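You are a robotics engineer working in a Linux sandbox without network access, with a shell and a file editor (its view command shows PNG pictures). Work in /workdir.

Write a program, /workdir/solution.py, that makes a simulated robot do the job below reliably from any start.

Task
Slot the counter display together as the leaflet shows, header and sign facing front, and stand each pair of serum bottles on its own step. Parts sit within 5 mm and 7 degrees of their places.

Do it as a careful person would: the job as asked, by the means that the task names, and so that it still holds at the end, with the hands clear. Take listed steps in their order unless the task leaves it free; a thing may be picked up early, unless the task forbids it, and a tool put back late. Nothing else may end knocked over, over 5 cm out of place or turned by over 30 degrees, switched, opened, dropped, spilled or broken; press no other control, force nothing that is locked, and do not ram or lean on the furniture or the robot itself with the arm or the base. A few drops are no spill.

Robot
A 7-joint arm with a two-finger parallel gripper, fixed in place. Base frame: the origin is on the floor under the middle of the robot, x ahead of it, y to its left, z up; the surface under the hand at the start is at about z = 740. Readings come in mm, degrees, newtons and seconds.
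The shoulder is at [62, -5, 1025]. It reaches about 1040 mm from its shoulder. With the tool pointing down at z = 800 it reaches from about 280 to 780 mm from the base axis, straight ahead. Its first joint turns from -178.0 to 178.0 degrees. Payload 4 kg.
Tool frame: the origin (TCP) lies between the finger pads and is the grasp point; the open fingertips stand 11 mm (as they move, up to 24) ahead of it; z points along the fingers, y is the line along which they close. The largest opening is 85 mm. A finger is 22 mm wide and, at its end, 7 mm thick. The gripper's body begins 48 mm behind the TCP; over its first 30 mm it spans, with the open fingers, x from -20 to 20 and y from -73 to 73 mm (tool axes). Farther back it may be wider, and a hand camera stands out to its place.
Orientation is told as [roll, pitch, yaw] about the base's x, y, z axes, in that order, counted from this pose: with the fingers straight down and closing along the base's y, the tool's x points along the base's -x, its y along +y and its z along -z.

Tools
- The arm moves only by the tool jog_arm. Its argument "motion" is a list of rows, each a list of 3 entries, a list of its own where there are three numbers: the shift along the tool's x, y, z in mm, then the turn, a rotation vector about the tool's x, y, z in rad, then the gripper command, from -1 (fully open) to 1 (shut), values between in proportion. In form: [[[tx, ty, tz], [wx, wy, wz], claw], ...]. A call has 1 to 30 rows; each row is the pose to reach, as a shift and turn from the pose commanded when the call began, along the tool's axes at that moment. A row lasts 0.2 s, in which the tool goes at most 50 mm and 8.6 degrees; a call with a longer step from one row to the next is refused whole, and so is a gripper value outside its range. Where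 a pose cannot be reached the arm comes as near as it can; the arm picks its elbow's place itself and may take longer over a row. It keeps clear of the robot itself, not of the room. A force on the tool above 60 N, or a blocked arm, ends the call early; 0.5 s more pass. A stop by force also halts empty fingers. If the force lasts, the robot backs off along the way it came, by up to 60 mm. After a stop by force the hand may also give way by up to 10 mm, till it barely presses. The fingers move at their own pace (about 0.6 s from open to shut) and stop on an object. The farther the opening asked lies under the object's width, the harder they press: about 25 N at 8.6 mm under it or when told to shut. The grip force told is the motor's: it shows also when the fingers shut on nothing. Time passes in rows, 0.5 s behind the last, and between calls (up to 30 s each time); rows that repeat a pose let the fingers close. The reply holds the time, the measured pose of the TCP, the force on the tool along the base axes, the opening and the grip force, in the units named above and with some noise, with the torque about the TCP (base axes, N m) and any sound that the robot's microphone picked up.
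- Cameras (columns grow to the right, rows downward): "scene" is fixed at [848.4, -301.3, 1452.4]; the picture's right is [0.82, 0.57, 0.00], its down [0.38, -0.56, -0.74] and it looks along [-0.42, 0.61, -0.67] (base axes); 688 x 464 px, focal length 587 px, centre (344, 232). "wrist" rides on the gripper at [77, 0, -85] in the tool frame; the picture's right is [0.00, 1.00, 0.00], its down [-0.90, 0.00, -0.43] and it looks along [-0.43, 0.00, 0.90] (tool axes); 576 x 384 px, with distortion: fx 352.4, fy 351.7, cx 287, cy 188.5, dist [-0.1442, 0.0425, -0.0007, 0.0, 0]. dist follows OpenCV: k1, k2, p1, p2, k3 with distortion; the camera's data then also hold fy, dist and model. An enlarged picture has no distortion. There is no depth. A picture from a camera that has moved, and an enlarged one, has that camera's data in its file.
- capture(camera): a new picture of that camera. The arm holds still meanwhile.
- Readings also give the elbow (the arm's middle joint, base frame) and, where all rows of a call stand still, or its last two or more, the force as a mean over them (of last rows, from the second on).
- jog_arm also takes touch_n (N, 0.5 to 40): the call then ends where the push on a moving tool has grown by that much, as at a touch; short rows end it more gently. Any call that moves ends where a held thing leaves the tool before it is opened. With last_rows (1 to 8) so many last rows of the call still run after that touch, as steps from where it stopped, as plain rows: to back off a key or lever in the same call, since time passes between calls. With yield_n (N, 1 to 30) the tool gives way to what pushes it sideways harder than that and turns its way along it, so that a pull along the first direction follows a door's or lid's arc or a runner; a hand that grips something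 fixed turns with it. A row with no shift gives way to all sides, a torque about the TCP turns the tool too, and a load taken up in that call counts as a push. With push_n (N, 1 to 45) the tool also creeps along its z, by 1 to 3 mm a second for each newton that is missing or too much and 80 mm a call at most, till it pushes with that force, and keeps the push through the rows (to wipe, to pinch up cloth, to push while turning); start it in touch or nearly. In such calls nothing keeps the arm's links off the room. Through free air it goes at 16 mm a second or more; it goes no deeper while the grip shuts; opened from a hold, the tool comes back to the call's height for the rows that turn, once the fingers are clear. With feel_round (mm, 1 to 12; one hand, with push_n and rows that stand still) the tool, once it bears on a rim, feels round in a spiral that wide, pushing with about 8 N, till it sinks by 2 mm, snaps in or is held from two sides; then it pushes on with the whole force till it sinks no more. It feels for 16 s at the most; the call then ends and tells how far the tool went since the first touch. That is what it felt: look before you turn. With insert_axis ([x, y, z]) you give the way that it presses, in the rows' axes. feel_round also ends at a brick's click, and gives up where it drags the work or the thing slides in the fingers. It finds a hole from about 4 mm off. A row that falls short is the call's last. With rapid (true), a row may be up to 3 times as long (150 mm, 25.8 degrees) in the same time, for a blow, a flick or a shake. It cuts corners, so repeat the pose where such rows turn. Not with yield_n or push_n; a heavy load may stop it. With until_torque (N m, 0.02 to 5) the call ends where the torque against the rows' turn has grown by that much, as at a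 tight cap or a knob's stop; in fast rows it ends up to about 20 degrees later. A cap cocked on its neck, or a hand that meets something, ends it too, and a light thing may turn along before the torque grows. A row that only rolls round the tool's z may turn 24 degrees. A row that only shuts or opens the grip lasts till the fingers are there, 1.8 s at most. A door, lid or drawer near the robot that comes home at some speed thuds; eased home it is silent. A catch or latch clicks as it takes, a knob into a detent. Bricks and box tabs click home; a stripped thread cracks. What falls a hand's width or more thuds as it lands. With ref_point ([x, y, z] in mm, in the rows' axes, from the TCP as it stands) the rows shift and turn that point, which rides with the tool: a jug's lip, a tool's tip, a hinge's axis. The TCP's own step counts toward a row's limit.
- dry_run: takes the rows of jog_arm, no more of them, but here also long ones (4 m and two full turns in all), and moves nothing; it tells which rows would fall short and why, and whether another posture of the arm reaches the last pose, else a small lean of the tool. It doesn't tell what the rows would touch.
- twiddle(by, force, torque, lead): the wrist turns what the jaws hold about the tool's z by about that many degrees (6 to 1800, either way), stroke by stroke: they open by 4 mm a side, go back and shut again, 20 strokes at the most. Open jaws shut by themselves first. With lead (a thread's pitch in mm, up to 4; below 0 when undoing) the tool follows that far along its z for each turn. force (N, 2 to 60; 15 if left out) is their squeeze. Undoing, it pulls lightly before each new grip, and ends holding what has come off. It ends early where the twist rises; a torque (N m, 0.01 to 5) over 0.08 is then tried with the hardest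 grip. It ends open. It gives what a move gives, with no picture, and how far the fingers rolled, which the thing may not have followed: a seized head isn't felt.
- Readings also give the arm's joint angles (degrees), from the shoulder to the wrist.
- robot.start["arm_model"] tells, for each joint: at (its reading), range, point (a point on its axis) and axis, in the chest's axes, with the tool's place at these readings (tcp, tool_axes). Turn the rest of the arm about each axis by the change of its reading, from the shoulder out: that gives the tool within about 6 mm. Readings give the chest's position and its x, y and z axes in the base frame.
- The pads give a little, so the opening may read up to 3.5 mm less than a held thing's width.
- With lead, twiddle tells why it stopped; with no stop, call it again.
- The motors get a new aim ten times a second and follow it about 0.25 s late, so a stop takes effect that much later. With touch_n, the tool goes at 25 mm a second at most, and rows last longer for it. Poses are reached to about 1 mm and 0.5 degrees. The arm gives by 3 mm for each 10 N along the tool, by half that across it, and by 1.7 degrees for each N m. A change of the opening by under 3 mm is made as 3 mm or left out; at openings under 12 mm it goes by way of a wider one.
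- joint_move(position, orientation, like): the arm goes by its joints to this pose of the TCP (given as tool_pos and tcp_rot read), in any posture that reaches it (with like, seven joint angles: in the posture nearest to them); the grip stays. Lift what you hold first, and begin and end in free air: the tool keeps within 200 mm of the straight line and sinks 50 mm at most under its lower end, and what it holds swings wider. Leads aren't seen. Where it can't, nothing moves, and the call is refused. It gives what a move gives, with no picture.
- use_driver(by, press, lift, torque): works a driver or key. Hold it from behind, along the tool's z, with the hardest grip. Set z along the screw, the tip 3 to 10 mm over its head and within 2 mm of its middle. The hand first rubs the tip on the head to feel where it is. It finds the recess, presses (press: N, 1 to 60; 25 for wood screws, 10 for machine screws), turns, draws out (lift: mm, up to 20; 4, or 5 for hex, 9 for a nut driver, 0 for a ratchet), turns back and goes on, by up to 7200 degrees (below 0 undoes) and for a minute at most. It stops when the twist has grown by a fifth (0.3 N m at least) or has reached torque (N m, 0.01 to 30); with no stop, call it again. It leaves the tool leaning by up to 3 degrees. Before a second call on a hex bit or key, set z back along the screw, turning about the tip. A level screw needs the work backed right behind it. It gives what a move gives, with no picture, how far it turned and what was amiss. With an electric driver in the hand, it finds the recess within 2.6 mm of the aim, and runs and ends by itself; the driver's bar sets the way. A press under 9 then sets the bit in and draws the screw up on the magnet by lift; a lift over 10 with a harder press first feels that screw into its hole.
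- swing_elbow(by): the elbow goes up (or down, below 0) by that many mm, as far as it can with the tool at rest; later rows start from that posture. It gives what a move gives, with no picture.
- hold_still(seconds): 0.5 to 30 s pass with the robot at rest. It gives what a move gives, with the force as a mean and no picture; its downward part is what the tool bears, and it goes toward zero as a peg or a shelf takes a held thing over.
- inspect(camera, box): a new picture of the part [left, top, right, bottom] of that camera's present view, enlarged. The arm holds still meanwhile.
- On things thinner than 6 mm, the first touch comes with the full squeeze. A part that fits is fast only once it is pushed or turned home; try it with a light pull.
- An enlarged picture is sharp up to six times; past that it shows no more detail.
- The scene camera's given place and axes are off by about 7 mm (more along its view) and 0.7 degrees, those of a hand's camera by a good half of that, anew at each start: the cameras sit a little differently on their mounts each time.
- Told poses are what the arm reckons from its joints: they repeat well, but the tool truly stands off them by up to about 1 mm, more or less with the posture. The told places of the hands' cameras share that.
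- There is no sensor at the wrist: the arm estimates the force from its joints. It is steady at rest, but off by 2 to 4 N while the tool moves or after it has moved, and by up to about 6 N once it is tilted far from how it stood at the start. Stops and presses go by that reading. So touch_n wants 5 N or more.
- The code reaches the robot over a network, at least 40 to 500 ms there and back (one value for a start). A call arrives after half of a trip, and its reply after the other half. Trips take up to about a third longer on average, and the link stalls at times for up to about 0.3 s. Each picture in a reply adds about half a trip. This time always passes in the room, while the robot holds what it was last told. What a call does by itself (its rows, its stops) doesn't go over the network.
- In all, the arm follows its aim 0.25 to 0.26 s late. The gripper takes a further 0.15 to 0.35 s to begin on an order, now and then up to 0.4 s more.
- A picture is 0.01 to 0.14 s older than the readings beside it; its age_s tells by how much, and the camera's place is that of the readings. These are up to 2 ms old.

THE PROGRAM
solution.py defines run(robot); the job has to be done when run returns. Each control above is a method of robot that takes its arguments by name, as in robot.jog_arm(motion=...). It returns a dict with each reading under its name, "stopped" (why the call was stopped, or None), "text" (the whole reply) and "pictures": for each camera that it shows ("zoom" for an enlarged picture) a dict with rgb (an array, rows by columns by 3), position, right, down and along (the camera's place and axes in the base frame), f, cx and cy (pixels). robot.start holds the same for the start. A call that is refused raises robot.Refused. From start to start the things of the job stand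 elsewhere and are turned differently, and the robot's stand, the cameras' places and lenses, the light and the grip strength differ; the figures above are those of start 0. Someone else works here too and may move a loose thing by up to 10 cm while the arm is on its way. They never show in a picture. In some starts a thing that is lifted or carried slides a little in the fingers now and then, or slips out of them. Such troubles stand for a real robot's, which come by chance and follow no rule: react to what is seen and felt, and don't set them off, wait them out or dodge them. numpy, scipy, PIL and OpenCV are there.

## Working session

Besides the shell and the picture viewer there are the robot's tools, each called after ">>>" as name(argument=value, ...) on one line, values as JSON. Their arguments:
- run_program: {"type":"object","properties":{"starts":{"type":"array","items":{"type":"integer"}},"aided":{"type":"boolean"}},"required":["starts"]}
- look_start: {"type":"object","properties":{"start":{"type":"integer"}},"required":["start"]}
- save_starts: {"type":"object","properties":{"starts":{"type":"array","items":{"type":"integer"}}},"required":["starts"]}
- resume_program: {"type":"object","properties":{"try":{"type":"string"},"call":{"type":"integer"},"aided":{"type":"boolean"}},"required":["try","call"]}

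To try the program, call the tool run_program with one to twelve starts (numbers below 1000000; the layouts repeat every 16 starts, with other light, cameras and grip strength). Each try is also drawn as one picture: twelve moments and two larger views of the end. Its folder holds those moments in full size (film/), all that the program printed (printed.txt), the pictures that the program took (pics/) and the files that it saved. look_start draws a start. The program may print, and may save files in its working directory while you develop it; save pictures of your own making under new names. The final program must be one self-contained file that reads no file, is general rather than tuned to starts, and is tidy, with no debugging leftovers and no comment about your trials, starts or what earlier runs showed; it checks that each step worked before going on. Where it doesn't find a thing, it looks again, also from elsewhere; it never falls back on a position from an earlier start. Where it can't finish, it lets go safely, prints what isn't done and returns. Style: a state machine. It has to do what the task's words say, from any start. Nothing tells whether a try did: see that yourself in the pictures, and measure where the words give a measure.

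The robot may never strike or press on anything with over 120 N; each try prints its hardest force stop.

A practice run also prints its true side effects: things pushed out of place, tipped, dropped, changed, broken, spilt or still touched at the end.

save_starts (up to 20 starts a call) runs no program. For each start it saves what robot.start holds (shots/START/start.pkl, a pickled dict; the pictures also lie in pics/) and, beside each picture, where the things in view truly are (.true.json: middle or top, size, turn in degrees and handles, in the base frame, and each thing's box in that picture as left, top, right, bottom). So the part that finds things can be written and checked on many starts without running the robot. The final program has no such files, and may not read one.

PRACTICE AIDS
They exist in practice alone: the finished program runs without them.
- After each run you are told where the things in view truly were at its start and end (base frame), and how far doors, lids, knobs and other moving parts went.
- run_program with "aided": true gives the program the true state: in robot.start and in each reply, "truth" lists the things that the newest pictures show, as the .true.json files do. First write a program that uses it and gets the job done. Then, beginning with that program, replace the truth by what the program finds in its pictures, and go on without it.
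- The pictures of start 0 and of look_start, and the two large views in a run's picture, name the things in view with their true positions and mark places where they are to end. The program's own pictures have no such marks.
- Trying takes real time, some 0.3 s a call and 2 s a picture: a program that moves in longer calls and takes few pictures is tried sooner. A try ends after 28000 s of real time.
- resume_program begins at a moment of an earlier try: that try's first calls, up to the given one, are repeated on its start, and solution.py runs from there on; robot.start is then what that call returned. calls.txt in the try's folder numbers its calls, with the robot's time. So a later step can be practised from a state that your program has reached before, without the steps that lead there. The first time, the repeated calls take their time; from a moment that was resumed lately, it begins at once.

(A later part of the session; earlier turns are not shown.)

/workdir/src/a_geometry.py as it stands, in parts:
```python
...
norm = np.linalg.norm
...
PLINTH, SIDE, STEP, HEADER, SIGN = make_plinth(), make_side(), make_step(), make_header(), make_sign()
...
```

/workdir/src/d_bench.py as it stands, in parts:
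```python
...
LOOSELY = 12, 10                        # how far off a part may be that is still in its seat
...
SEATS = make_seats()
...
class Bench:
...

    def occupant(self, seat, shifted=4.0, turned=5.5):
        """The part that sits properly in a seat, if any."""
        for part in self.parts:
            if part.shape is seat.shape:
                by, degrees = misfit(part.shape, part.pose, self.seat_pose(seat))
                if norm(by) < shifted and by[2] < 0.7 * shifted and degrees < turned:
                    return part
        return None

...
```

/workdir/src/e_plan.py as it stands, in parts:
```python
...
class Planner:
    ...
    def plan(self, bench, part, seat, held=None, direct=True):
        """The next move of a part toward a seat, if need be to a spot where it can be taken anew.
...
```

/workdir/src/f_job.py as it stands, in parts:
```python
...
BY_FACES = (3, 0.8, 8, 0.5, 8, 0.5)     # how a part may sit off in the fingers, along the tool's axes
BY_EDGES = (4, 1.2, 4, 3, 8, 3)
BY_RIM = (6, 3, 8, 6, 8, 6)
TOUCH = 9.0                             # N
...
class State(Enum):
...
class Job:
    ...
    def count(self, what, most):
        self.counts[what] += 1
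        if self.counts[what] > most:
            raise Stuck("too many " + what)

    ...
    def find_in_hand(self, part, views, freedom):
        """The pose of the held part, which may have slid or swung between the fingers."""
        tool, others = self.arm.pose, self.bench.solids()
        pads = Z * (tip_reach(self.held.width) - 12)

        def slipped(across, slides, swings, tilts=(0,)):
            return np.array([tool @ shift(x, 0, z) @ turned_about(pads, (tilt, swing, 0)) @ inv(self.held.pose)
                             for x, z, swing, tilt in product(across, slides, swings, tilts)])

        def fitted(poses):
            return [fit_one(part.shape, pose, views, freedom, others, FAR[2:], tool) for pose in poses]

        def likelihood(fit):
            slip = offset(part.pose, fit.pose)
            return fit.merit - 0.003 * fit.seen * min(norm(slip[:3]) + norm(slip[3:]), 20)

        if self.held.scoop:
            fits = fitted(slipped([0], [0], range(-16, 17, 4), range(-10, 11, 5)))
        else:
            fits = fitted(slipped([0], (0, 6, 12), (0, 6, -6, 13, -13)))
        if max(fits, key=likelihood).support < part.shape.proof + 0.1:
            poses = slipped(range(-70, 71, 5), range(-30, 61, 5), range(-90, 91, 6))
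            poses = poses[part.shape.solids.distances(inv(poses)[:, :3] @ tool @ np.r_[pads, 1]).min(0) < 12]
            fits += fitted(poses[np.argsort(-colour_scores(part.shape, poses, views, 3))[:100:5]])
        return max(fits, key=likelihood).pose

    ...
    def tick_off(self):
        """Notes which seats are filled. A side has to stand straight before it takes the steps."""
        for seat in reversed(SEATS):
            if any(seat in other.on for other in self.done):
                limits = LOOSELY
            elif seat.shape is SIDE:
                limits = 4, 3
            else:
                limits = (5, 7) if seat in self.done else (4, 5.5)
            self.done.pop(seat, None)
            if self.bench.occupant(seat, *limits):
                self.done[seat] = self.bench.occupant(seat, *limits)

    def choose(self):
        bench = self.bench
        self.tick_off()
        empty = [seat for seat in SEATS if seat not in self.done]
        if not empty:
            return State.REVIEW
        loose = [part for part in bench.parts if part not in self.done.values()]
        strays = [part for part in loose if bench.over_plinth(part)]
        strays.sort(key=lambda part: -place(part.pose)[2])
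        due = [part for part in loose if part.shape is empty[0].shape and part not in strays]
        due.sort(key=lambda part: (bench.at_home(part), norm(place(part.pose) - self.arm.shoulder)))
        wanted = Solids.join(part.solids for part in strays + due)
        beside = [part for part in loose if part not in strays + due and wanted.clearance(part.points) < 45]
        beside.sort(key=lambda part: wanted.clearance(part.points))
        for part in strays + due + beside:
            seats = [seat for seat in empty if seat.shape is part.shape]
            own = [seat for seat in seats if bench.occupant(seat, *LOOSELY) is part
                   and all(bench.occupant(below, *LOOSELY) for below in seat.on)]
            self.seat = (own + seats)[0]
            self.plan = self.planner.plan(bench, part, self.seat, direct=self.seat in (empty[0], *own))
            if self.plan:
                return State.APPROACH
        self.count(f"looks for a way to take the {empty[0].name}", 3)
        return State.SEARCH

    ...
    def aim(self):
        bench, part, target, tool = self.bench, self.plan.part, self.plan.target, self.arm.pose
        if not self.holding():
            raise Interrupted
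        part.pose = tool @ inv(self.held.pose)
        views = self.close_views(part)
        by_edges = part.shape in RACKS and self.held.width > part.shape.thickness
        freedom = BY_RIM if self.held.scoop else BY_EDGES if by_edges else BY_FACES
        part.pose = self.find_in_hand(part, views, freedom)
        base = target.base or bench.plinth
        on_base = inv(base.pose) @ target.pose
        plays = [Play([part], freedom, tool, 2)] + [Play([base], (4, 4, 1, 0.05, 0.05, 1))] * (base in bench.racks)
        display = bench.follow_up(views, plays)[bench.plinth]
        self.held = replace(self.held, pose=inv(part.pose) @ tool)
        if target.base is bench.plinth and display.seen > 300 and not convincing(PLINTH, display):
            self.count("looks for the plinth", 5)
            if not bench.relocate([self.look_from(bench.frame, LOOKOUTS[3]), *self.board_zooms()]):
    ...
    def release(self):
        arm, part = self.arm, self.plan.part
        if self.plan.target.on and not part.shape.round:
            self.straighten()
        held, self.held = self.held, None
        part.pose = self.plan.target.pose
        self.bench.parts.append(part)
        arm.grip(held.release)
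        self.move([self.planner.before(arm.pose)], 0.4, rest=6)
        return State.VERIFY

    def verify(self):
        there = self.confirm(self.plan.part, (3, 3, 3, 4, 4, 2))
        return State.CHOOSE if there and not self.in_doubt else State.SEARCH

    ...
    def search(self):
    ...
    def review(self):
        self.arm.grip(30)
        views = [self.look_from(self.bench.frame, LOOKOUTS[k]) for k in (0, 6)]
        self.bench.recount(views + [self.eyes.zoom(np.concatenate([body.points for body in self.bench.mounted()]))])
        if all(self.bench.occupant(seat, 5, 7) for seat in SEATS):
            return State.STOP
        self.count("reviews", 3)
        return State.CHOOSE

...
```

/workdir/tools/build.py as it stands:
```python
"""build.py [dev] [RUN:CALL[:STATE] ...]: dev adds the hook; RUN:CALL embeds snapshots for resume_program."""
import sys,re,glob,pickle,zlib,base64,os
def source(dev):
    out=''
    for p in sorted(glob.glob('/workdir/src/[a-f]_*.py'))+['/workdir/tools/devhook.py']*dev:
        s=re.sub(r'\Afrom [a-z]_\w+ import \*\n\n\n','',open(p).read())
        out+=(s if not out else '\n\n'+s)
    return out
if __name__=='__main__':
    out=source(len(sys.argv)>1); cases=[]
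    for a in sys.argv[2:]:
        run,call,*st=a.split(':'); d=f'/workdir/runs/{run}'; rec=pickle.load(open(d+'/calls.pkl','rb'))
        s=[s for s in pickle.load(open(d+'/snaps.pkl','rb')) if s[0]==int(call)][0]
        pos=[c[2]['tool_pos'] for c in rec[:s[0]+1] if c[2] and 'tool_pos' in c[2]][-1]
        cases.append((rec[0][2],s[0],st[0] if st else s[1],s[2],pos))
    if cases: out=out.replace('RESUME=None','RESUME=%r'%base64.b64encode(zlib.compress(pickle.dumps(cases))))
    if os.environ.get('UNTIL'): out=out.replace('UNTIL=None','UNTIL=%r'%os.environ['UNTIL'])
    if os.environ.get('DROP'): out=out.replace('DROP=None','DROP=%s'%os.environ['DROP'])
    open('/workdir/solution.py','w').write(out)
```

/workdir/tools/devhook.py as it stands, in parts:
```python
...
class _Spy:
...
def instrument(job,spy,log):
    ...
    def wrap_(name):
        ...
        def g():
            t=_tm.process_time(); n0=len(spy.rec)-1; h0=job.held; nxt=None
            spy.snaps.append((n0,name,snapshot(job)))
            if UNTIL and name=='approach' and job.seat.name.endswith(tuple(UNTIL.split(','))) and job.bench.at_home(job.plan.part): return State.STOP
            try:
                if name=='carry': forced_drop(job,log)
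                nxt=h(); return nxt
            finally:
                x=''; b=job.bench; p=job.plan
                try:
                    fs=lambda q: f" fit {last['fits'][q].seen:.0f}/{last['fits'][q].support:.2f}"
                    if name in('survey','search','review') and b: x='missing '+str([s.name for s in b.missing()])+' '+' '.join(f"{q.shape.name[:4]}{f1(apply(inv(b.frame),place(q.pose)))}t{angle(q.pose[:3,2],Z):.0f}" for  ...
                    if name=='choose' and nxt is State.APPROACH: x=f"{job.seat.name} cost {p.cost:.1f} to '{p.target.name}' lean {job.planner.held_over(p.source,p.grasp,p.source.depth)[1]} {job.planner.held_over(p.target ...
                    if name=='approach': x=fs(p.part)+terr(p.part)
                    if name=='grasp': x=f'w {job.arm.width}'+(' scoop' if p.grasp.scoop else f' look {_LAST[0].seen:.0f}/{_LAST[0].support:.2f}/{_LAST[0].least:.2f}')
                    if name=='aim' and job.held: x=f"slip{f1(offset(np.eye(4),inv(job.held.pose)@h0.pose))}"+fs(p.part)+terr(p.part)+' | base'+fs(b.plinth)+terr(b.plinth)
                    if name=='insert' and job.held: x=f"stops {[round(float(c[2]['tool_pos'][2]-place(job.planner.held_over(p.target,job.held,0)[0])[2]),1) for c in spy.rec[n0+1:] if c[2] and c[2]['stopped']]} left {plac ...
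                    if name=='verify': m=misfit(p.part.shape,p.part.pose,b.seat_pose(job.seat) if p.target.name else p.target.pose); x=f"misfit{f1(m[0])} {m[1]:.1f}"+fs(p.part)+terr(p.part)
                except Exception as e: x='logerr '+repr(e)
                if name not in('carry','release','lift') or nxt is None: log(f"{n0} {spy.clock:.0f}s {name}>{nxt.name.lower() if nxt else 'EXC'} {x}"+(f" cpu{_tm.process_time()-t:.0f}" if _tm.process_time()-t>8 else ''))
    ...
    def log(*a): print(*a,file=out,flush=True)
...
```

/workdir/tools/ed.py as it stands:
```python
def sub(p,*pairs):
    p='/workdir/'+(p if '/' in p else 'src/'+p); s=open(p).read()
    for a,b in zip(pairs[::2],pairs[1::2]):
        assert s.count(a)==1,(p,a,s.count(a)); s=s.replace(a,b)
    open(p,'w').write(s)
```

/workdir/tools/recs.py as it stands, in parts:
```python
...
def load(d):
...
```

View /workdir/view/a.png

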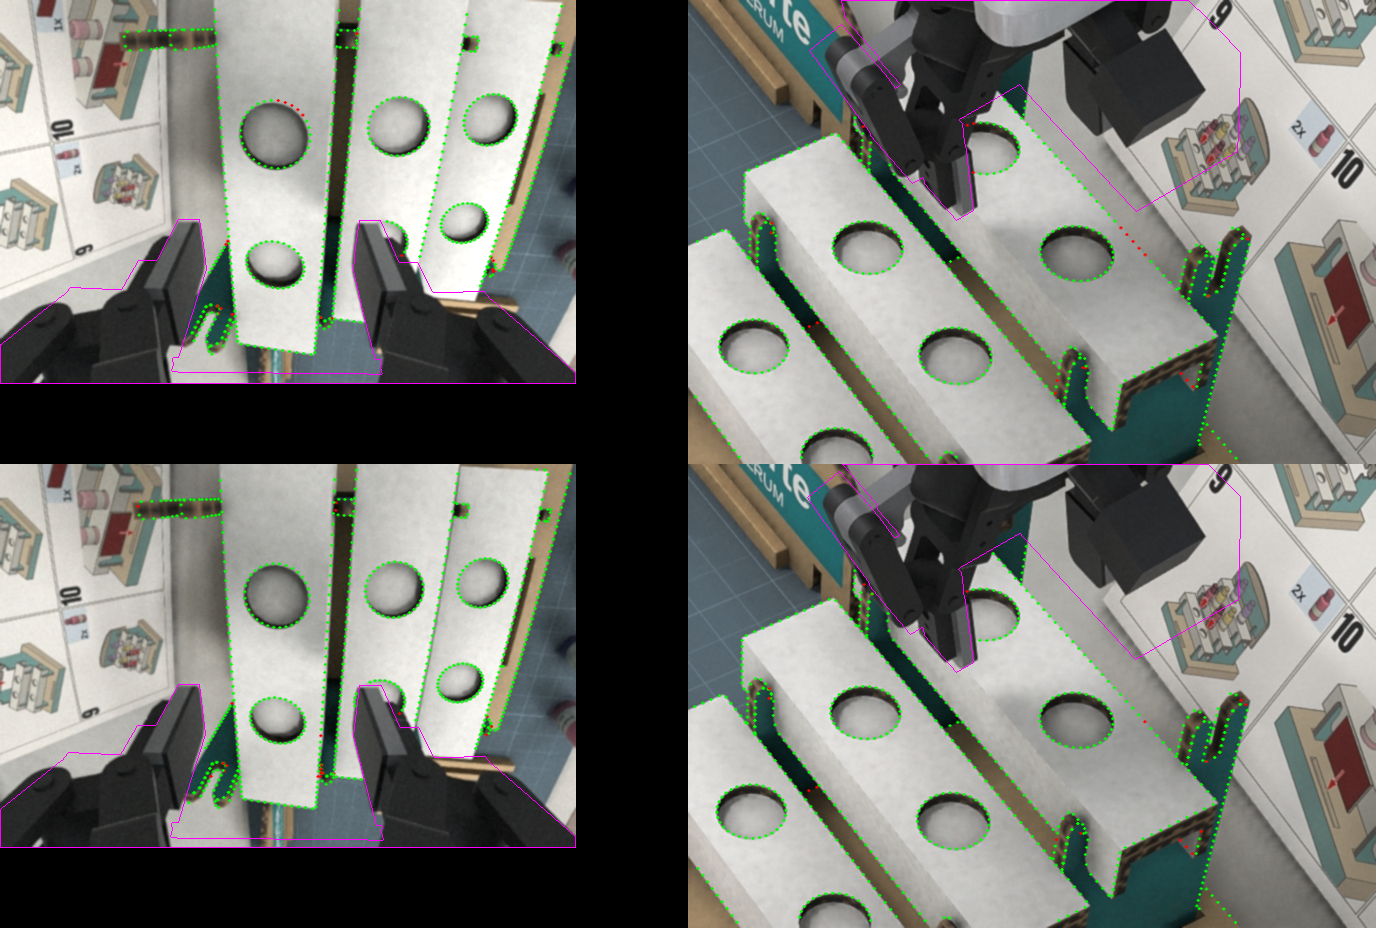

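```bash
cd /workdir && cat > tools/seatstats.py <<'E'
"""Measured against true misfits at every verify."""
import sys,glob,re,pickle,numpy as np
NOM={'side':[(x,9.3,69) for x in(70,-70)],'step':[(0,-52.3+53*k,46+30*k) for k in range(3)],'header':[(0,88.5,151)],'sign':[(0,-97.7,20)],'bottle':[(x,-52.3+53*k,89+30*k) for k in range(3) for x in(32,-32)]}
rows={}
for d in sorted(glob.glob('/workdir/runs/0*')):
    if int(d.split('/')[-1][:3])<int(sys.argv[1]): continue
    try: rec=pickle.load(open(d+'/calls.pkl','rb')); L=open(d+'/log.txt').read().split('\n')
    except Exception: continue
    seat=to=''
    for l in L:
        m=re.search(r"choose>approach (.*?) cost .* to '(.*?)'",l)
        if m: seat,to=m.groups()
        m=re.match(r'(\d+) \d+s verify>\w+ misfit\(([^)]*)\) ([\d.]+) fit \d+/([\d.]+) err\(([^)]*)\)',l)
        if not m or not to: continue
        n=int(m.group(1)); nm=seat.split()[-1]
        T=[t for k in range(max(n-30,0),n+3) if k<len(rec) and rec[k][2] for t in rec[k][2].get('truth') or []]
        pl=[t for t in T if 'plinth' in t['name']]; last=rec[n+2][2].get('truth') if n+2<len(rec) and rec[n+2][2] else None
        if not pl or not last: continue
        pl=pl[-1]; a=np.radians(pl['yaw']); R=np.array([[np.cos(a),np.sin(a),0],[-np.sin(a),np.cos(a),0],[0,0,1]])
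        k={'right side':0,'left side':1,'front step':0,'middle step':1,'top step':2}.get(seat,0)
        if nm=='bottle': k=2*['pink','yellow','purple'].index(seat.split()[1])+(seat.split()[0]=='left')
        c=[(R@(np.array(t['centre'])-pl['centre'])-NOM[nm][k],t['tilt']) for t in last if nm in t['name']]
        if not c: continue
        e,tilt=min(c,key=lambda c:np.linalg.norm(c[0]))
        rows.setdefault(nm,[]).append((d.split('/')[-1],n,np.array(m.group(2).split(),float),float(m.group(3)),float(m.group(4)),e,tilt))
np.set_printoptions(precision=1,suppress=True)
for nm,R in rows.items():
    good=[r for r in R if abs(r[5][2])<=1 and np.linalg.norm(r[5])<4 and r[6]<=2]
    z=np.array([r[2][2] for r in good]); h=np.array([np.linalg.norm(r[2]) for r in good]); t=np.array([r[3] for r in good])
    print(nm,len(good),'z pct',np.percentile(z,[1,50,90,99,100]),'norm',np.percentile(h,[50,90,99,100]),'ang',np.percentile(t,[50,99,100]))
    for r in R:
        if not any(r is g for g in good): print('     BAD',r[0],r[1],'meas',r[2],r[3],'sup',r[4],'true',r[5],r[6])
E
python tools/seatstats.py 16
```

```text
side 119 z pct [-0.5  0.9  1.2  1.6  1.7] norm [1.1 1.4 2.3 6.7] ang [0.2 1.1 1.4]
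step 171 z pct [1.  1.4 1.7 3.2 3.6] norm [1.6 2.1 4.1 4.3] ang [0.3 0.8 1. ]
     BAD 020_start1 173 meas [-6.8  0.2  1.4] 0.1 sup 1.0 true [-7.1  0.7  0. ] 0
     BAD 020_start1 197 meas [-6.7  0.9  1.5] 0.1 sup 0.99 true [-7.8  1.4  0. ] 0
     BAD 020_start1 221 meas [-6.8  1.   1.5] 0.1 sup 0.99 true [-7.8  1.4  0. ] 0
     BAD 020_start1 245 meas [-6.7  0.7  1.5] 0.2 sup 0.99 true [-7.8  0.   0. ] 0
     BAD 020_start1 269 meas [-6.7  0.6  1.5] 0.1 sup 1.0 true [-7.8  1.4  0. ] 0
     BAD 020_start1 293 meas [-6.5  0.7  1.5] 0.2 sup 1.0 true [-7.8  1.4  0. ] 0
     BAD 020_start1 317 meas [-6.7  0.7  1.5] 0.2 sup 0.99 true [-7.1  0.7  0. ] 0
     BAD 020_start1 341 meas [-6.7  0.1  1.5] 0.1 sup 1.0 true [-7.1  0.7  0. ] 0
     BAD 020_start1 365 meas [-6.8  1.1  1.5] 0.1 sup 0.99 true [-7.8  1.4  0. ] 0
     BAD 020_start3 173 meas [-0.6  0.  -0.3] 0.2 sup 1.0 true [248.9  41.  -44. ] 0
header 50 z pct [0.4 1.  1.7 2.4 2.5] norm [1.6 2.1 2.5 2.5] ang [0.2 0.7 0.7]
bottle 240 z pct [-0.4  0.   0.3  0.7  0.7] norm [1.1 1.9 2.4 2.5] ang [0.6 1.3 1.4]
     BAD 020_start3 322 meas [-0.7 -1.3  1.4] 0.0 sup 0.19 true [-26.1 -20.9 -15. ] 90
     BAD 023_start3 491 meas [-0.2 -1.2  1.5] 0.0 sup 0.12 true [-64.3  -1.5   0. ] 0
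sign 35 z pct [-0.2  0.   0.2  0.4  0.5] norm [0.5 0.9 1.1 1.1] ang [0.4 1.1 1.3]
     BAD 016_start115 348 meas [ 0.4 -0.4  0.1] 0.9 sup 0.97 true [-315.4   15.7  -12. ] 0
     BAD 019_start115 338 meas [-1.3  0.9  1. ] 0.3 sup 0.95 true [-157.7   12.1  -12. ] 0
     BAD 029_start202 432 meas [-0.6 -0.4  0.2] 0.7 sup 0.96 true [-161.2   10.   -12. ] 0
     BAD 029_start202 486 meas [-2.3  0.2  0.3] 0.3 sup 0.97 true [-160.5   10.7  -12. ] 0
     BAD 040_start304 346 meas [-0.2 -0.   0.7] 0.3 sup 0.97 true [-159.8   11.4  -12. ] 0
     BAD 040_start306 343 meas [-1.1 -0.6  1.1] 0.8 sup 0.97 true [-162.6   11.4  -12. ] 0
     BAD 040_start311 345 meas [ 0.1 -0.5  0.8] 1.0 sup 0.97 true [-159.8   11.4  -12. ] 0
     BAD 040_start315 345 meas [-0.2  0.6  0.6] 0.3 sup 0.97 true [-157.7    9.3  -12. ] 0
```

```bash
cd /workdir && PYTHONPATH=tools:$PYTHONPATH python - <<'E'
from ed import sub
sub('d_bench.py','''    def occupant(self, seat, shifted=4.0, turned=5.5):
        """The part that sits properly in a seat, if any."""''','''    def occupant(self, seat, shifted, turned):
        """The part that sits in a seat, off by less than a shift and a turn, if any."""''',
'if norm(by) < shifted and by[2] < 0.7 * shifted and degrees < turned:','if norm(by) < shifted and degrees < turned:')
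sub('f_job.py','''        """Notes which seats are filled. A side has to stand straight before it takes the steps."""
        for seat in reversed(SEATS):
            if any(seat in other.on for other in self.done):
                limits = LOOSELY
            elif seat.shape is SIDE:
                limits = 4, 3
            else:
                limits = (5, 7) if seat in self.done else (4, 5.5)
            self.done.pop(seat, None)
''','''        """Notes which seats are filled.

        A side has to stand straight before it takes the steps. A part that has passed before,
        or has been put in anew, gets the benefit of the cameras' error.
        """
        for seat in reversed(SEATS):
            benefit = min(self.counts[seat], 3) / 2 + (self.done.pop(seat, None) is not None)
            if any(seat in other.on for other in self.done):
                limits = LOOSELY
            else:
                limits = 4 + benefit, (2.5 if seat.shape is SIDE else 5) + benefit
''',
'''        held, self.held = self.held, None
''','''        self.counts[self.seat] += bool(self.plan.target.name)
        held, self.held = self.held, None
''',
'''        if all(self.bench.occupant(seat, 5, 7) for seat in SEATS):
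            return State.STOP
        self.count("reviews", 3)''','''        self.tick_off()
        if len(self.done) == len(SEATS):
            return State.STOP
        self.count("reviews", 3)''')
sub('tools/devhook.py','b.occupant(s) is q','b.occupant(s,4.5,5.5) is q')
E
grep -n "occupant(" src/*.py | cut -c1-150; time PYTHONPATH=tools:$PYTHONPATH python tools/bench_hand.py step 029,040
```

```text
src/d_bench.py:166:    def occupant(self, seat, shifted, turned):
src/d_bench.py:181:            part, nominal = self.occupant(below, *LOOSELY), self.seat_pose(below)
src/f_job.py:207:            if self.bench.occupant(seat, *limits):
src/f_job.py:208:                self.done[seat] = self.bench.occupant(seat, *limits)
src/f_job.py:226:            own = [seat for seat in seats if bench.occupant(seat, *LOOSELY) is part
src/f_job.py:227:                   and all(bench.occupant(below, *LOOSELY) for below in seat.on)]
src/f_job.py:398:                part = bench.occupant(seat, *LOOSELY)
src/f_job.py:473:        undone = [seat.name for seat in SEATS if not (self.bench and self.bench.occupant(seat, 5, 7))]
step           80 med [0.09 0.11 0.08] sd [0.59 0.45 0.45] | prior med [ 0.32 -0.15  0.79] sd [0.8  1.35 1.19] t 1.8
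      029_start200 129 prior [1.39 1.44 2.24] fit [-0.41  0.82 -0.96] -3
      029_start202 178 prior [-1.15  2.14  7.17] fit [-1.32  1.31 -2.14] -12
      029_start204 137 prior [-1.24  1.57  1.79] fit [-0.09  0.84 -0.9 ] -4
      040_start312 97 prior [2.04 3.85 1.22] fit [2.62 2.53 0.02] -1
      040_start314 159 prior [0.25 2.44 9.39] fit [-1.06  3.18 -0.73] -10
      040_start314 209 prior [ 1.38 -1.29  6.15] fit [-1.89  1.24 -2.17] 8
      040_start314 234 prior [ 1.67 -0.83  2.9 ] fit [-1.49  1.91 -2.61] 8
      040_start314 259 prior [ 3.71 -1.88  3.07] fit [-0.81  0.47 -1.74] 7
      040_start314 284 prior [ 1.8  -2.25  4.52] fit [-1.81  0.46 -2.57] 8
      040_start314 309 prior [ 1.8  -2.19  3.69] fit [-0.9   0.35 -2.64] 8
      040_start314 334 prior [ 1.59 -2.53  3.77] fit [-1.08  0.01 -2.36] 7
      040_start314 359 prior [ 0.8  -2.83  4.97] fit [-1.59 -0.16 -2.72] 7
      040_start314 384 prior [ 2.12 -2.57  5.1 ] fit [-0.86 -0.21 -2.5 ] 7
real	1m23.005s
user	2m30.586s
sys	0m0.515s
```

```bash
cd /workdir && PYTHONPATH=tools:$PYTHONPATH python - <<'E'
from ed import sub
sub('f_job.py','BY_RIM = (6, 3, 8, 6, 8, 6)','COCKED = (6, 3, 8, 6, 8, 6)',
'''        if self.held.scoop:
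            fits = fitted(slipped([0], [0], range(-16, 17, 4), range(-10, 11, 5)))
''','''        if freedom is COCKED:
            fits = fitted(slipped([0], (0, 6), range(-16, 17, 4), range(-10, 11, 5)))
''',
'''        freedom = BY_RIM if self.held.scoop else BY_EDGES if by_edges else BY_FACES
''','''        cocked = self.held.scoop or self.arm.width > self.held.width + 1
        freedom = COCKED if cocked else BY_EDGES if by_edges else BY_FACES
''')
E
time PYTHONPATH=tools:$PYTHONPATH python tools/bench_hand.py step 029,040; grep -h 'grasp>lift' runs/0{29,30,40}*/log.txt | awk '{print $5}' | sort -n | uniq -c | awk '{printf "%s:%s ",$2,$1}'
```

```text
step           80 med [0.22 0.04 0.17] sd [0.48 0.5  0.35] | prior med [ 0.32 -0.15  0.79] sd [0.83 1.32 1.19] t 2.3
      040_start312 97 prior [2.04 3.85 1.22] fit [2.62 2.53 0.02] -1
3.8:4 3.9:7 4.0:11 4.1:7 5.9:31 6.0:41 6.1:33 25.5:24 25.6:30 25.7:24 25.9:23 26.0:26 26.1:5 43.9:15 44.0:41 44.1:25 44.2:7 44.3:1 44.8:2 44.9:2 45.1:1 45.2:1 45.5:1 45.6:4 46.0:8 46.4:3 46.8:1 78.1:1 80.0:1 
real	1m53.934s
user	3m13.293s
sys	0m0.802s
```

```bash
cd /workdir && PYTHONPATH=tools:$PYTHONPATH python - <<'E'
from ed import sub
sub('f_job.py','self.arm.width > self.held.width + 1\n','self.arm.width > self.held.width + 0.6\n')
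E
python tools/build.py && awk 'length>120{print FILENAME": "FNR": "length}' src/*.py; python - <<'E'
import ast,re,collections
s=open('/workdir/solution.py').read(); t=ast.parse(s)
names=collections.Counter(re.findall(r'[A-Za-z_]\w*',s))
for n in ast.walk(t):
    if isinstance(n,(ast.FunctionDef,ast.ClassDef)) and names[n.name]<2 and not n.name.startswith('__'): print('unused def',n.name)
    if isinstance(n,ast.Name) and isinstance(n.ctx,ast.Store) and names[n.id]<2: print('unused name',n.id)
    if isinstance(n,ast.Attribute) and isinstance(n.ctx,ast.Store) and names[n.attr]<2: print('unused attr',n.attr)
    if isinstance(n,ast.arg) and names[n.arg]<2: print('unused arg',n.arg)
    if isinstance(n,ast.alias) and names[n.name.split('.')[-1]]<2 and not n.asname: print('unused import',n.name)
E
wc solution.py; python tools/build.py dev
```

```text
unused def wrap
unused def survey
unused def choose
unused def approach
unused def aim
unused def verify
unused def recover
unused def review
  2216  13042 107010 solution.py
```

>>> run_program(starts=[314,316,317,318,319,330,346,362,323,324,328,329], aided=true)

```text
start 314: the program ran to its end; ended at 855 s after 517 calls; force stops 0; side effects: none; picture: runs/041_start314/film.png
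truly, at the start (base frame, mm): display side middle [454.0, 468.0, 824.0], turned -45.0 degrees; display side middle [412.0, 511.0, 824.0], turned -45.0 degrees; display step middle [853.0, 288.0, 763.0], turned -45.0 degrees; serum bottle middle [570.0, 239.0, 782.0], turned -20.0 degrees; serum bottle middle [436.0, 355.0, 782.0], turned 142.0 degrees; display step middle [797.0, 231.0, 763.0], turned -45.0 degrees; serum bottle middle [652.0, 157.0, 782.0], turned 30.0 degrees; serum bottle middle [529.0, 280.0, 782.0], turned -45.0 degrees; display step middle [740.0, 175.0, 763.0], turned -45.0 degrees; serum bottle middle [488.0, 321.0, 782.0], turned -70.0 degrees; serum bottle middle [611.0, 198.0, 782.0], turned 5.0 degrees; display header middle [503.0, 645.0, 800.0], turned -45.0 degrees; display sign middle [348.0, 581.0, 769.0], turned -45.0 degrees
truly, at the end (base frame, mm): display side middle [698.0, 381.0, 830.0], turned -49.0 degrees; display side middle [606.0, 486.0, 830.0], turned -49.0 degrees; display step middle [686.0, 462.0, 867.0], turned -49.0 degrees; serum bottle middle [627.0, 368.0, 850.0], turned -13.0 degrees; serum bottle middle [586.0, 417.0, 850.0], turned 141.0 degrees; display step middle [646.0, 428.0, 837.0], turned -49.0 degrees; serum bottle middle [667.0, 403.0, 880.0], turned 35.0 degrees; serum bottle middle [624.0, 452.0, 880.0], turned -35.0 degrees; display step middle [606.0, 392.0, 807.0], turned -49.0 degrees; serum bottle middle [664.0, 486.0, 910.0], turned -74.0 degrees; serum bottle middle [707.0, 438.0, 910.0], turned 12.0 degrees; display header middle [712.0, 487.0, 912.0], turned -49.0 degrees; display sign middle [572.0, 362.0, 781.0], turned -49.0 degrees; display work board middle [599.0, 386.0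, 750.0], turned -45.0 degrees; display plinth middle [645.0, 427.0, 761.0], turned -49.0 degrees
The display stands complete.

start 316: the program ran to its end; ended at 490 s after 355 calls; force stops 0; side effects: none; picture: runs/041_start316/film.png
truly, at the start (base frame, mm): display side middle [419.0, 433.0, 824.0], turned -45.0 degrees; display side middle [376.0, 475.0, 824.0], turned -45.0 degrees; display step middle [818.0, 252.0, 763.0], turned -45.0 degrees; serum bottle middle [549.0, 211.0, 782.0], turned 156.0 degrees; serum bottle middle [419.0, 337.0, 782.0], turned -121.0 degrees; display step middle [762.0, 196.0, 763.0], turned -45.0 degrees; serum bottle middle [640.0, 124.0, 782.0], turned -106.0 degrees; serum bottle middle [494.0, 245.0, 782.0], turned -45.0 degrees; display step middle [705.0, 139.0, 763.0], turned -45.0 degrees; serum bottle middle [453.0, 286.0, 782.0], turned -70.0 degrees; serum bottle middle [576.0, 163.0, 782.0], turned 5.0 degrees; display header middle [468.0, 610.0, 800.0], turned -45.0 degrees; display sign middle [313.0, 546.0, 769.0], turned -45.0 degrees; display work board middle [564.0, 351.0, 750.0], turned -45.0 degrees; display plinth middle [593.0, 380.0, 761.0], turned -45.0 degrees
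truly, at the end (base frame, mm): display side middle [652.0, 337.0, 830.0], turned -44.0 degrees; display side middle [552.0, 434.0, 830.0], turned -44.0 degrees; display step middle [633.0, 416.0, 867.0], turned -44.0 degrees; serum bottle middle [583.0, 319.0, 850.0], turned 166.0 degrees; serum bottle middle [536.0, 363.0, 850.0], turned -140.0 degrees; display step middle [596.0, 379.0, 837.0], turned -44.0 degrees; serum bottle middle [619.0, 358.0, 880.0], turned -83.0 degrees; serum bottle middle [573.0, 401.0, 880.0], turned -37.0 degrees; display step middle [559.0, 341.0, 807.0], turned -44.0 degrees; serum bottle middle [609.0, 439.0, 910.0], turned -62.0 degrees; serum bottle middle [656.0, 394.0, 910.0], turned 17.0 degrees; display header middle [657.0, 443.0, 912.0], turned -44.0 degrees; display sign middle [526.0, 309.0, 781.0], turned -44.0 degrees; display work board middle [563.0, 351.0, 750.0], turned -45.0 degrees; display plinth middle [595.0, 378.0, 761.0], turned -44.0 degrees
The display stands complete.

start 317: the program ran to its end; ended at 554 s after 355 calls; force stops 0; side effects: none; picture: runs/041_start317/film.png
truly, at the start (base frame, mm): display side middle [206.0, 503.0, 824.0], turned -45.0 degrees; display side middle [164.0, 546.0, 824.0], turned -45.0 degrees; display step middle [606.0, 323.0, 763.0], turned -45.0 degrees; serum bottle middle [341.0, 281.0, 782.0], turned 108.0 degrees; serum bottle middle [199.0, 397.0, 782.0], turned -95.0 degrees; display step middle [549.0, 267.0, 763.0], turned -45.0 degrees; serum bottle middle [404.0, 192.0, 782.0], turned 30.0 degrees; serum bottle middle [282.0, 330.0, 782.0], turned -7.0 degrees; display step middle [493.0, 210.0, 763.0], turned -45.0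 degrees; serum bottle middle [248.0, 375.0, 782.0], turned 91.0 degrees; serum bottle middle [363.0, 233.0, 782.0], turned 5.0 degrees; display header middle [256.0, 680.0, 800.0], turned -45.0 degrees; display sign middle [100.0, 617.0, 769.0], turned -45.0 degrees; display work board middle [351.0, 422.0, 750.0], turned -45.0 degrees; display plinth middle [380.0, 451.0, 761.0], turned -45.0 degrees
truly, at the end (base frame, mm): display side middle [437.0, 410.0, 830.0], turned -45.0 degrees; display side middle [338.0, 510.0, 830.0], turned -45.0 degrees; display step middle [419.0, 491.0, 867.0], turned 135.0 degrees; serum bottle middle [321.0, 438.0, 850.0], turned 125.0 degrees; serum bottle middle [367.0, 394.0, 850.0], turned -120.0 degrees; display step middle [381.0, 454.0, 837.0], turned 135.0 degrees; serum bottle middle [358.0, 477.0, 880.0], turned 68.0 degrees; serum bottle middle [404.0, 432.0, 880.0], turned -24.0 degrees; display step middle [344.0, 417.0, 807.0], turned 135.0 degrees; serum bottle middle [441.0, 469.0, 910.0], turned 71.0 degrees; serum bottle middle [396.0, 514.0, 910.0], turned 26.0 degrees; display header middle [444.0, 516.0, 912.0], turned -45.0 degrees; display sign middle [311.0, 384.0, 781.0], turned -45.0 degrees; display work board middle [351.0, 422.0, 750.0], turned -45.0 degrees; display plinth middle [380.0, 453.0, 761.0], turned -45.0 degrees
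The display stands complete.

start 318: the program ran to its end; ended at 609 s after 357 calls; force stops 0; side effects: none; picture: runs/041_start318/film.png
truly, at the start (base frame, mm): display side middle [277.0, 574.0, 824.0], turned -45.0 degrees; display side middle [235.0, 617.0, 824.0], turned -45.0 degrees; display step middle [677.0, 394.0, 763.0], turned -45.0 degrees; serum bottle middle [393.0, 345.0, 782.0], turned -20.0 degrees; serum bottle middle [257.0, 493.0, 782.0], turned 98.0 degrees; display step middle [620.0, 337.0, 763.0], turned -45.0 degrees; serum bottle middle [475.0, 263.0, 782.0], turned 30.0 degrees; serum bottle middle [352.0, 386.0, 782.0], turned -45.0 degrees; display step middle [564.0, 281.0, 763.0], turned -45.0 degrees; serum bottle middle [311.0, 427.0, 782.0], turned -70.0 degrees; serum bottle middle [438.0, 291.0, 782.0], turned 114.0 degrees; display header middle [327.0, 751.0, 800.0], turned -45.0 degrees; display sign middle [171.0, 687.0, 769.0], turned -45.0 degrees; display work board middle [422.0, 493.0, 750.0], turned -45.0 degrees; display plinth middle [451.0, 522.0, 761.0], turned -45.0 degrees
truly, at the end (base frame, mm): display side middle [507.0, 482.0, 830.0], turned -46.0 degrees; display side middle [409.0, 582.0, 830.0], turned -46.0 degrees; display step middle [490.0, 563.0, 867.0], turned 134.0 degrees; serum bottle middle [393.0, 512.0, 850.0], turned -7.0 degrees; serum bottle middle [438.0, 465.0, 850.0], turned 73.0 degrees; display step middle [452.0, 526.0, 837.0], turned 134.0 degrees; serum bottle middle [474.0, 504.0, 880.0], turned 39.0 degrees; serum bottle middle [430.0, 550.0, 880.0], turned -34.0 degrees; display step middle [415.0, 489.0, 807.0], turned 134.0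 degrees; serum bottle middle [513.0, 540.0, 910.0], turned -91.0 degrees; serum bottle middle [467.0, 587.0, 910.0], turned 168.0 degrees; display header middle [515.0, 588.0, 912.0], turned -46.0 degrees; display sign middle [381.0, 456.0, 781.0], turned -45.0 degrees; display work board middle [422.0, 493.0, 750.0], turned -45.0 degrees; display plinth middle [451.0, 525.0, 761.0], turned -46.0 degrees
The display stands complete.

start 319: the program ran to its end; ended at 792 s after 430 calls; force stops 0; side effects: none; picture: runs/041_start319/film.png
truly, at the start (base frame, mm): display side middle [383.0, 397.0, 824.0], turned -45.0 degrees; display side middle [341.0, 440.0, 824.0], turned -45.0 degrees; display step middle [783.0, 217.0, 763.0], turned -45.0 degrees; serum bottle middle [502.0, 184.0, 782.0], turned -126.0 degrees; serum bottle middle [376.0, 291.0, 782.0], turned -95.0 degrees; display step middle [726.0, 161.0, 763.0], turned -45.0 degrees; serum bottle middle [598.0, 97.0, 782.0], turned -76.0 degrees; serum bottle middle [458.0, 209.0, 782.0], turned -45.0 degrees; display step middle [670.0, 104.0, 763.0], turned -45.0 degrees; serum bottle middle [417.0, 250.0, 782.0], turned -70.0 degrees; serum bottle middle [540.0, 127.0, 782.0], turned 5.0 degrees; display header middle [433.0, 574.0, 800.0], turned -45.0 degrees; display sign middle [277.0, 511.0, 769.0], turned -45.0 degrees; display work board middle [528.0, 316.0, 750.0], turned -45.0 degrees
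truly, at the end (base frame, mm): display side middle [615.0, 303.0, 830.0], turned -45.0 degrees; display side middle [517.0, 402.0, 830.0], turned -45.0 degrees; display step middle [597.0, 384.0, 867.0], turned -45.0 degrees; serum bottle middle [545.0, 286.0, 850.0], turned -116.0 degrees; serum bottle middle [501.0, 331.0, 850.0], turned -105.0 degrees; display step middle [560.0, 347.0, 837.0], turned -45.0 degrees; serum bottle middle [582.0, 324.0, 880.0], turned -52.0 degrees; serum bottle middle [537.0, 369.0, 880.0], turned -19.0 degrees; display step middle [523.0, 309.0, 807.0], turned -45.0 degrees; serum bottle middle [574.0, 407.0, 910.0], turned -62.0 degrees; serum bottle middle [619.0, 361.0, 910.0], turned 35.0 degrees; display header middle [623.0, 408.0, 912.0], turned -45.0 degrees; display sign middle [490.0, 276.0, 781.0], turned -45.0 degrees; display work board middle [528.0, 316.0, 750.0], turned -45.0 degrees; display plinth middle [559.0, 345.0, 761.0], turned -45.0 degrees
The display stands complete.

start 330: the program ran to its end; ended at 579 s after 415 calls; force stops 0; side effects: none; picture: runs/041_start330/film.png
truly, at the start (base frame, mm): display side middle [454.0, 468.0, 824.0], turned -45.0 degrees; display side middle [412.0, 511.0, 824.0], turned -45.0 degrees; display step middle [853.0, 288.0, 763.0], turned -45.0 degrees; serum bottle middle [570.0, 239.0, 782.0], turned -20.0 degrees; serum bottle middle [436.0, 355.0, 782.0], turned 142.0 degrees; display step middle [797.0, 231.0, 763.0], turned -45.0 degrees; serum bottle middle [652.0, 157.0, 782.0], turned 30.0 degrees; serum bottle middle [529.0, 280.0, 782.0], turned -45.0 degrees; display step middle [740.0, 175.0, 763.0], turned -45.0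 degrees; serum bottle middle [488.0, 321.0, 782.0], turned -70.0 degrees; serum bottle middle [611.0, 198.0, 782.0], turned 5.0 degrees; display header middle [503.0, 645.0, 800.0], turned -45.0 degrees; display sign middle [348.0, 581.0, 769.0], turned -45.0 degrees; display work board middle [599.0, 387.0, 750.0], turned -45.0 degrees
truly, at the end (base frame, mm): display side middle [683.0, 373.0, 830.0], turned -45.0 degrees; display side middle [583.0, 472.0, 830.0], turned -45.0 degrees; display step middle [664.0, 454.0, 867.0], turned -44.0 degrees; serum bottle middle [613.0, 356.0, 850.0], turned -15.0 degrees; serum bottle middle [568.0, 401.0, 850.0], turned 145.0 degrees; display step middle [627.0, 417.0, 837.0], turned -44.0 degrees; serum bottle middle [650.0, 394.0, 880.0], turned 38.0 degrees; serum bottle middle [604.0, 439.0, 880.0], turned -27.0 degrees; display step middle [590.0, 379.0, 807.0], turned -45.0 degrees; serum bottle middle [641.0, 476.0, 910.0], turned -66.0 degrees; serum bottle middle [688.0, 432.0, 910.0], turned -10.0 degrees; display header middle [689.0, 479.0, 912.0], turned -45.0 degrees; display sign middle [558.0, 345.0, 781.0], turned -45.0 degrees; display plinth middle [626.0, 415.0, 761.0], turned -45.0 degrees; display work board middle [597.0, 385.0, 750.0], turned -45.0 degrees
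The display stands complete.

start 346: the program ran to its end; ended at 761 s after 512 calls; force stops 0; side effects: none; picture: runs/041_start346/film.png
truly, at the start (base frame, mm): display side middle [454.0, 468.0, 824.0], turned -45.0 degrees; display side middle [412.0, 511.0, 824.0], turned -45.0 degrees; display step middle [853.0, 288.0, 763.0], turned -45.0 degrees; serum bottle middle [570.0, 239.0, 782.0], turned -20.0 degrees; serum bottle middle [436.0, 355.0, 782.0], turned 142.0 degrees; display step middle [797.0, 231.0, 763.0], turned -45.0 degrees; serum bottle middle [652.0, 157.0, 782.0], turned 30.0 degrees; serum bottle middle [529.0, 280.0, 782.0], turned -45.0 degrees; display step middle [740.0, 175.0, 763.0], turned -45.0 degrees; serum bottle middle [488.0, 321.0, 782.0], turned -70.0 degrees; serum bottle middle [611.0, 198.0, 782.0], turned 5.0 degrees; display header middle [503.0, 645.0, 800.0], turned -45.0 degrees; display sign middle [348.0, 581.0, 769.0], turned -45.0 degrees; display work board middle [599.0, 387.0, 750.0], turned -45.0 degrees; display plinth middle [628.0, 416.0, 761.0], turned -45.0 degrees
truly, at the end (base frame, mm): display side middle [686.0, 367.0, 830.0], turned -45.0 degrees; display side middle [587.0, 466.0, 830.0], turned -45.0 degrees; display step middle [667.0, 448.0, 867.0], turned -45.0 degrees; serum bottle middle [616.0, 352.0, 850.0], turned -21.0 degrees; serum bottle middle [570.0, 397.0, 850.0], turned 142.0 degrees; display step middle [630.0, 411.0, 837.0], turned -45.0 degrees; serum bottle middle [653.0, 389.0, 880.0], turned 52.0 degrees; serum bottle middle [608.0, 434.0, 880.0], turned -32.0 degrees; display step middle [592.0, 374.0, 807.0], turned -45.0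 degrees; serum bottle middle [645.0, 471.0, 910.0], turned -62.0 degrees; serum bottle middle [690.0, 426.0, 910.0], turned -6.0 degrees; display header middle [693.0, 473.0, 912.0], turned -45.0 degrees; display sign middle [560.0, 340.0, 781.0], turned -45.0 degrees; display plinth middle [629.0, 410.0, 761.0], turned -45.0 degrees; display work board middle [600.0, 379.0, 750.0], turned -45.0 degrees
The display stands complete.

start 362: the program ran to its end; ended at 712 s after 447 calls; force stops 0; side effects: none; picture: runs/041_start362/film.png
truly, at the start (base frame, mm): display side middle [454.0, 468.0, 824.0], turned -45.0 degrees; display side middle [412.0, 511.0, 824.0], turned -45.0 degrees; display step middle [853.0, 288.0, 763.0], turned -45.0 degrees; serum bottle middle [570.0, 239.0, 782.0], turned -20.0 degrees; serum bottle middle [436.0, 355.0, 782.0], turned 142.0 degrees; display step middle [797.0, 231.0, 763.0], turned -45.0 degrees; serum bottle middle [652.0, 157.0, 782.0], turned 30.0 degrees; serum bottle middle [529.0, 280.0, 782.0], turned -45.0 degrees; display step middle [740.0, 175.0, 763.0], turned -45.0 degrees; serum bottle middle [488.0, 321.0, 782.0], turned -70.0 degrees; serum bottle middle [611.0, 198.0, 782.0], turned 5.0 degrees; display header middle [503.0, 645.0, 800.0], turned -45.0 degrees; display sign middle [348.0, 581.0, 769.0], turned -45.0 degrees
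truly, at the end (base frame, mm): display side middle [685.0, 373.0, 830.0], turned -45.0 degrees; display side middle [587.0, 473.0, 830.0], turned -45.0 degrees; display step middle [667.0, 455.0, 867.0], turned -45.0 degrees; serum bottle middle [615.0, 358.0, 850.0], turned -23.0 degrees; serum bottle middle [570.0, 403.0, 850.0], turned 149.0 degrees; display step middle [630.0, 418.0, 837.0], turned -45.0 degrees; serum bottle middle [653.0, 395.0, 880.0], turned 43.0 degrees; serum bottle middle [608.0, 440.0, 880.0], turned -35.0 degrees; display step middle [592.0, 381.0, 807.0], turned -45.0 degrees; serum bottle middle [645.0, 478.0, 910.0], turned -75.0 degrees; serum bottle middle [690.0, 432.0, 910.0], turned -3.0 degrees; display header middle [693.0, 479.0, 912.0], turned -45.0 degrees; display sign middle [559.0, 347.0, 781.0], turned -45.0 degrees; display work board middle [600.0, 387.0, 750.0], turned -45.0 degrees; display plinth middle [629.0, 416.0, 761.0], turned -45.0 degrees
The display stands complete.

start 323: the program ran to its end; ended at 545 s after 354 calls; force stops 0; side effects: none; picture: runs/041_start323/film.png
truly, at the start (base frame, mm): display side middle [277.0, 574.0, 824.0], turned -45.0 degrees; display side middle [235.0, 617.0, 824.0], turned -45.0 degrees; display step middle [677.0, 394.0, 763.0], turned -45.0 degrees; serum bottle middle [393.0, 345.0, 782.0], turned -20.0 degrees; serum bottle middle [252.0, 500.0, 782.0], turned -98.0 degrees; display step middle [620.0, 337.0, 763.0], turned -45.0 degrees; serum bottle middle [475.0, 263.0, 782.0], turned 30.0 degrees; serum bottle middle [358.0, 399.0, 782.0], turned 75.0 degrees; display step middle [564.0, 281.0, 763.0], turned -45.0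 degrees; serum bottle middle [311.0, 427.0, 782.0], turned -70.0 degrees; serum bottle middle [434.0, 304.0, 782.0], turned 5.0 degrees; display header middle [327.0, 751.0, 800.0], turned -45.0 degrees; display sign middle [171.0, 687.0, 769.0], turned -45.0 degrees; display plinth middle [451.0, 522.0, 761.0], turned -45.0 degrees; display work board middle [422.0, 493.0, 750.0], turned -45.0 degrees
truly, at the end (base frame, mm): display side middle [509.0, 477.0, 830.0], turned -45.0 degrees; display side middle [410.0, 576.0, 830.0], turned -45.0 degrees; display step middle [491.0, 558.0, 867.0], turned 135.0 degrees; serum bottle middle [393.0, 507.0, 850.0], turned -5.0 degrees; serum bottle middle [439.0, 461.0, 850.0], turned -116.0 degrees; display step middle [454.0, 521.0, 837.0], turned 135.0 degrees; serum bottle middle [430.0, 543.0, 880.0], turned 59.0 degrees; serum bottle middle [476.0, 499.0, 880.0], turned 74.0 degrees; display step middle [417.0, 484.0, 807.0], turned 135.0 degrees; serum bottle middle [513.0, 535.0, 910.0], turned -80.0 degrees; serum bottle middle [468.0, 581.0, 910.0], turned 31.0 degrees; display header middle [516.0, 584.0, 912.0], turned -45.0 degrees; display sign middle [384.0, 451.0, 781.0], turned -45.0 degrees; display work board middle [422.0, 493.0, 750.0], turned -45.0 degrees; display plinth middle [453.0, 520.0, 761.0], turned -45.0 degrees
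The display stands complete.

start 324: the program ran to its end; ended at 555 s after 352 calls; force stops 0; side effects: none; picture: runs/041_start324/film.png
truly, at the start (base frame, mm): display side middle [383.0, 468.0, 824.0], turned -45.0 degrees; display side middle [341.0, 511.0, 824.0], turned -45.0 degrees; display step middle [783.0, 288.0, 763.0], turned -45.0 degrees; serum bottle middle [503.0, 256.0, 782.0], turned -175.0 degrees; serum bottle middle [376.0, 362.0, 782.0], turned -95.0 degrees; display step middle [726.0, 231.0, 763.0], turned -45.0 degrees; serum bottle middle [581.0, 157.0, 782.0], turned 30.0 degrees; serum bottle middle [458.0, 280.0, 782.0], turned -45.0 degrees; display step middle [670.0, 175.0, 763.0], turned -45.0 degrees; serum bottle middle [417.0, 321.0, 782.0], turned -70.0 degrees; serum bottle middle [540.0, 198.0, 782.0], turned 5.0 degrees; display header middle [433.0, 645.0, 800.0], turned -45.0 degrees; display sign middle [277.0, 581.0, 769.0], turned -45.0 degrees
truly, at the end (base frame, mm): display side middle [616.0, 372.0, 830.0], turned -44.0 degrees; display side middle [515.0, 470.0, 830.0], turned -44.0 degrees; display step middle [596.0, 454.0, 867.0], turned -44.0 degrees; serum bottle middle [546.0, 354.0, 850.0], turned 180.0 degrees; serum bottle middle [500.0, 399.0, 850.0], turned -98.0 degrees; display step middle [559.0, 416.0, 837.0], turned -44.0 degrees; serum bottle middle [582.0, 393.0, 880.0], turned 50.0 degrees; serum bottle middle [536.0, 438.0, 880.0], turned -33.0 degrees; display step middle [523.0, 378.0, 807.0], turned -44.0 degrees; serum bottle middle [573.0, 476.0, 910.0], turned -72.0 degrees; serum bottle middle [619.0, 431.0, 910.0], turned 12.0 degrees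; display header middle [621.0, 478.0, 912.0], turned -44.0 degrees; display sign middle [490.0, 344.0, 781.0], turned -44.0 degrees; display work board middle [527.0, 386.0, 750.0], turned -45.0 degrees; display plinth middle [558.0, 415.0, 761.0], turned -44.0 degrees
The display stands complete.

start 328: the program ran to its end; ended at 514 s after 351 calls; force stops 0; side effects: none; picture: runs/041_start328/film.png
truly, at the start (base frame, mm): display side middle [383.0, 468.0, 824.0], turned -45.0 degrees; display side middle [341.0, 511.0, 824.0], turned -45.0 degrees; display step middle [783.0, 288.0, 763.0], turned -45.0 degrees; serum bottle middle [499.0, 239.0, 782.0], turned -20.0 degrees; serum bottle middle [376.0, 362.0, 782.0], turned -95.0 degrees; display step middle [726.0, 231.0, 763.0], turned -45.0 degrees; serum bottle middle [581.0, 157.0, 782.0], turned 30.0 degrees; serum bottle middle [458.0, 280.0, 782.0], turned -45.0 degrees; display step middle [670.0, 175.0, 763.0], turned -45.0 degrees; serum bottle middle [417.0, 321.0, 782.0], turned -70.0 degrees; serum bottle middle [540.0, 198.0, 782.0], turned 5.0 degrees; display header middle [433.0, 645.0, 800.0], turned -45.0 degrees; display sign middle [277.0, 581.0, 769.0], turned -45.0 degrees; display work board middle [528.0, 387.0, 750.0], turned -45.0 degrees; display plinth middle [557.0, 416.0, 761.0], turned -45.0 degrees
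truly, at the end (base frame, mm): display side middle [617.0, 373.0, 830.0], turned -45.0 degrees; display side middle [517.0, 471.0, 830.0], turned -45.0 degrees; display step middle [598.0, 454.0, 867.0], turned -45.0 degrees; serum bottle middle [548.0, 356.0, 850.0], turned -24.0 degrees; serum bottle middle [502.0, 400.0, 850.0], turned -96.0 degrees; display step middle [561.0, 415.0, 837.0], turned -45.0 degrees; serum bottle middle [584.0, 393.0, 880.0], turned 44.0 degrees; serum bottle middle [538.0, 438.0, 880.0], turned -29.0 degrees; display step middle [524.0, 378.0, 807.0], turned -44.0 degrees; serum bottle middle [575.0, 477.0, 910.0], turned -59.0 degrees; serum bottle middle [620.0, 431.0, 910.0], turned 6.0 degrees; display header middle [624.0, 478.0, 912.0], turned -45.0 degrees; display sign middle [491.0, 346.0, 781.0], turned -45.0 degrees; display work board middle [528.0, 387.0, 750.0], turned -45.0 degrees; display plinth middle [560.0, 415.0, 761.0], turned -45.0 degrees
The display stands complete.

start 329: the program ran to its end; ended at 499 s after 351 calls; force stops 0; side effects: none; picture: runs/041_start329/film.png
truly, at the start (base frame, mm): display side middle [348.0, 503.0, 824.0], turned -45.0 degrees; display side middle [305.0, 546.0, 824.0], turned -45.0 degrees; display step middle [747.0, 323.0, 763.0], turned -45.0 degrees; serum bottle middle [464.0, 274.0, 782.0], turned -20.0 degrees; serum bottle middle [341.0, 397.0, 782.0], turned -95.0 degrees; display step middle [691.0, 267.0, 763.0], turned -45.0 degrees; serum bottle middle [546.0, 192.0, 782.0], turned 30.0 degrees; serum bottle middle [423.0, 315.0, 782.0], turned -45.0 degrees; display step middle [634.0, 210.0, 763.0], turned -45.0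 degrees; serum bottle middle [397.0, 351.0, 782.0], turned -71.0 degrees; serum bottle middle [505.0, 233.0, 782.0], turned 5.0 degrees; display header middle [397.0, 680.0, 800.0], turned -45.0 degrees; display sign middle [242.0, 617.0, 769.0], turned -45.0 degrees; display work board middle [493.0, 422.0, 750.0], turned -45.0 degrees; display plinth middle [522.0, 451.0, 761.0], turned -45.0 degrees
truly, at the end (base frame, mm): display side middle [580.0, 407.0, 830.0], turned -45.0 degrees; display side middle [480.0, 506.0, 830.0], turned -45.0 degrees; display step middle [561.0, 488.0, 867.0], turned -45.0 degrees; serum bottle middle [510.0, 390.0, 850.0], turned -15.0 degrees; serum bottle middle [465.0, 435.0, 850.0], turned -108.0 degrees; display step middle [524.0, 451.0, 837.0], turned -45.0 degrees; serum bottle middle [547.0, 427.0, 880.0], turned 52.0 degrees; serum bottle middle [501.0, 473.0, 880.0], turned -33.0 degrees; display step middle [487.0, 412.0, 807.0], turned -45.0 degrees; serum bottle middle [538.0, 510.0, 910.0], turned -118.0 degrees; serum bottle middle [583.0, 465.0, 910.0], turned 19.0 degrees; display header middle [586.0, 514.0, 912.0], turned -45.0 degrees; display sign middle [454.0, 379.0, 781.0], turned -45.0 degrees; display work board middle [493.0, 422.0, 750.0], turned -45.0 degrees; display plinth middle [523.0, 450.0, 761.0], turned -45.0 degrees
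The display stands complete.
```

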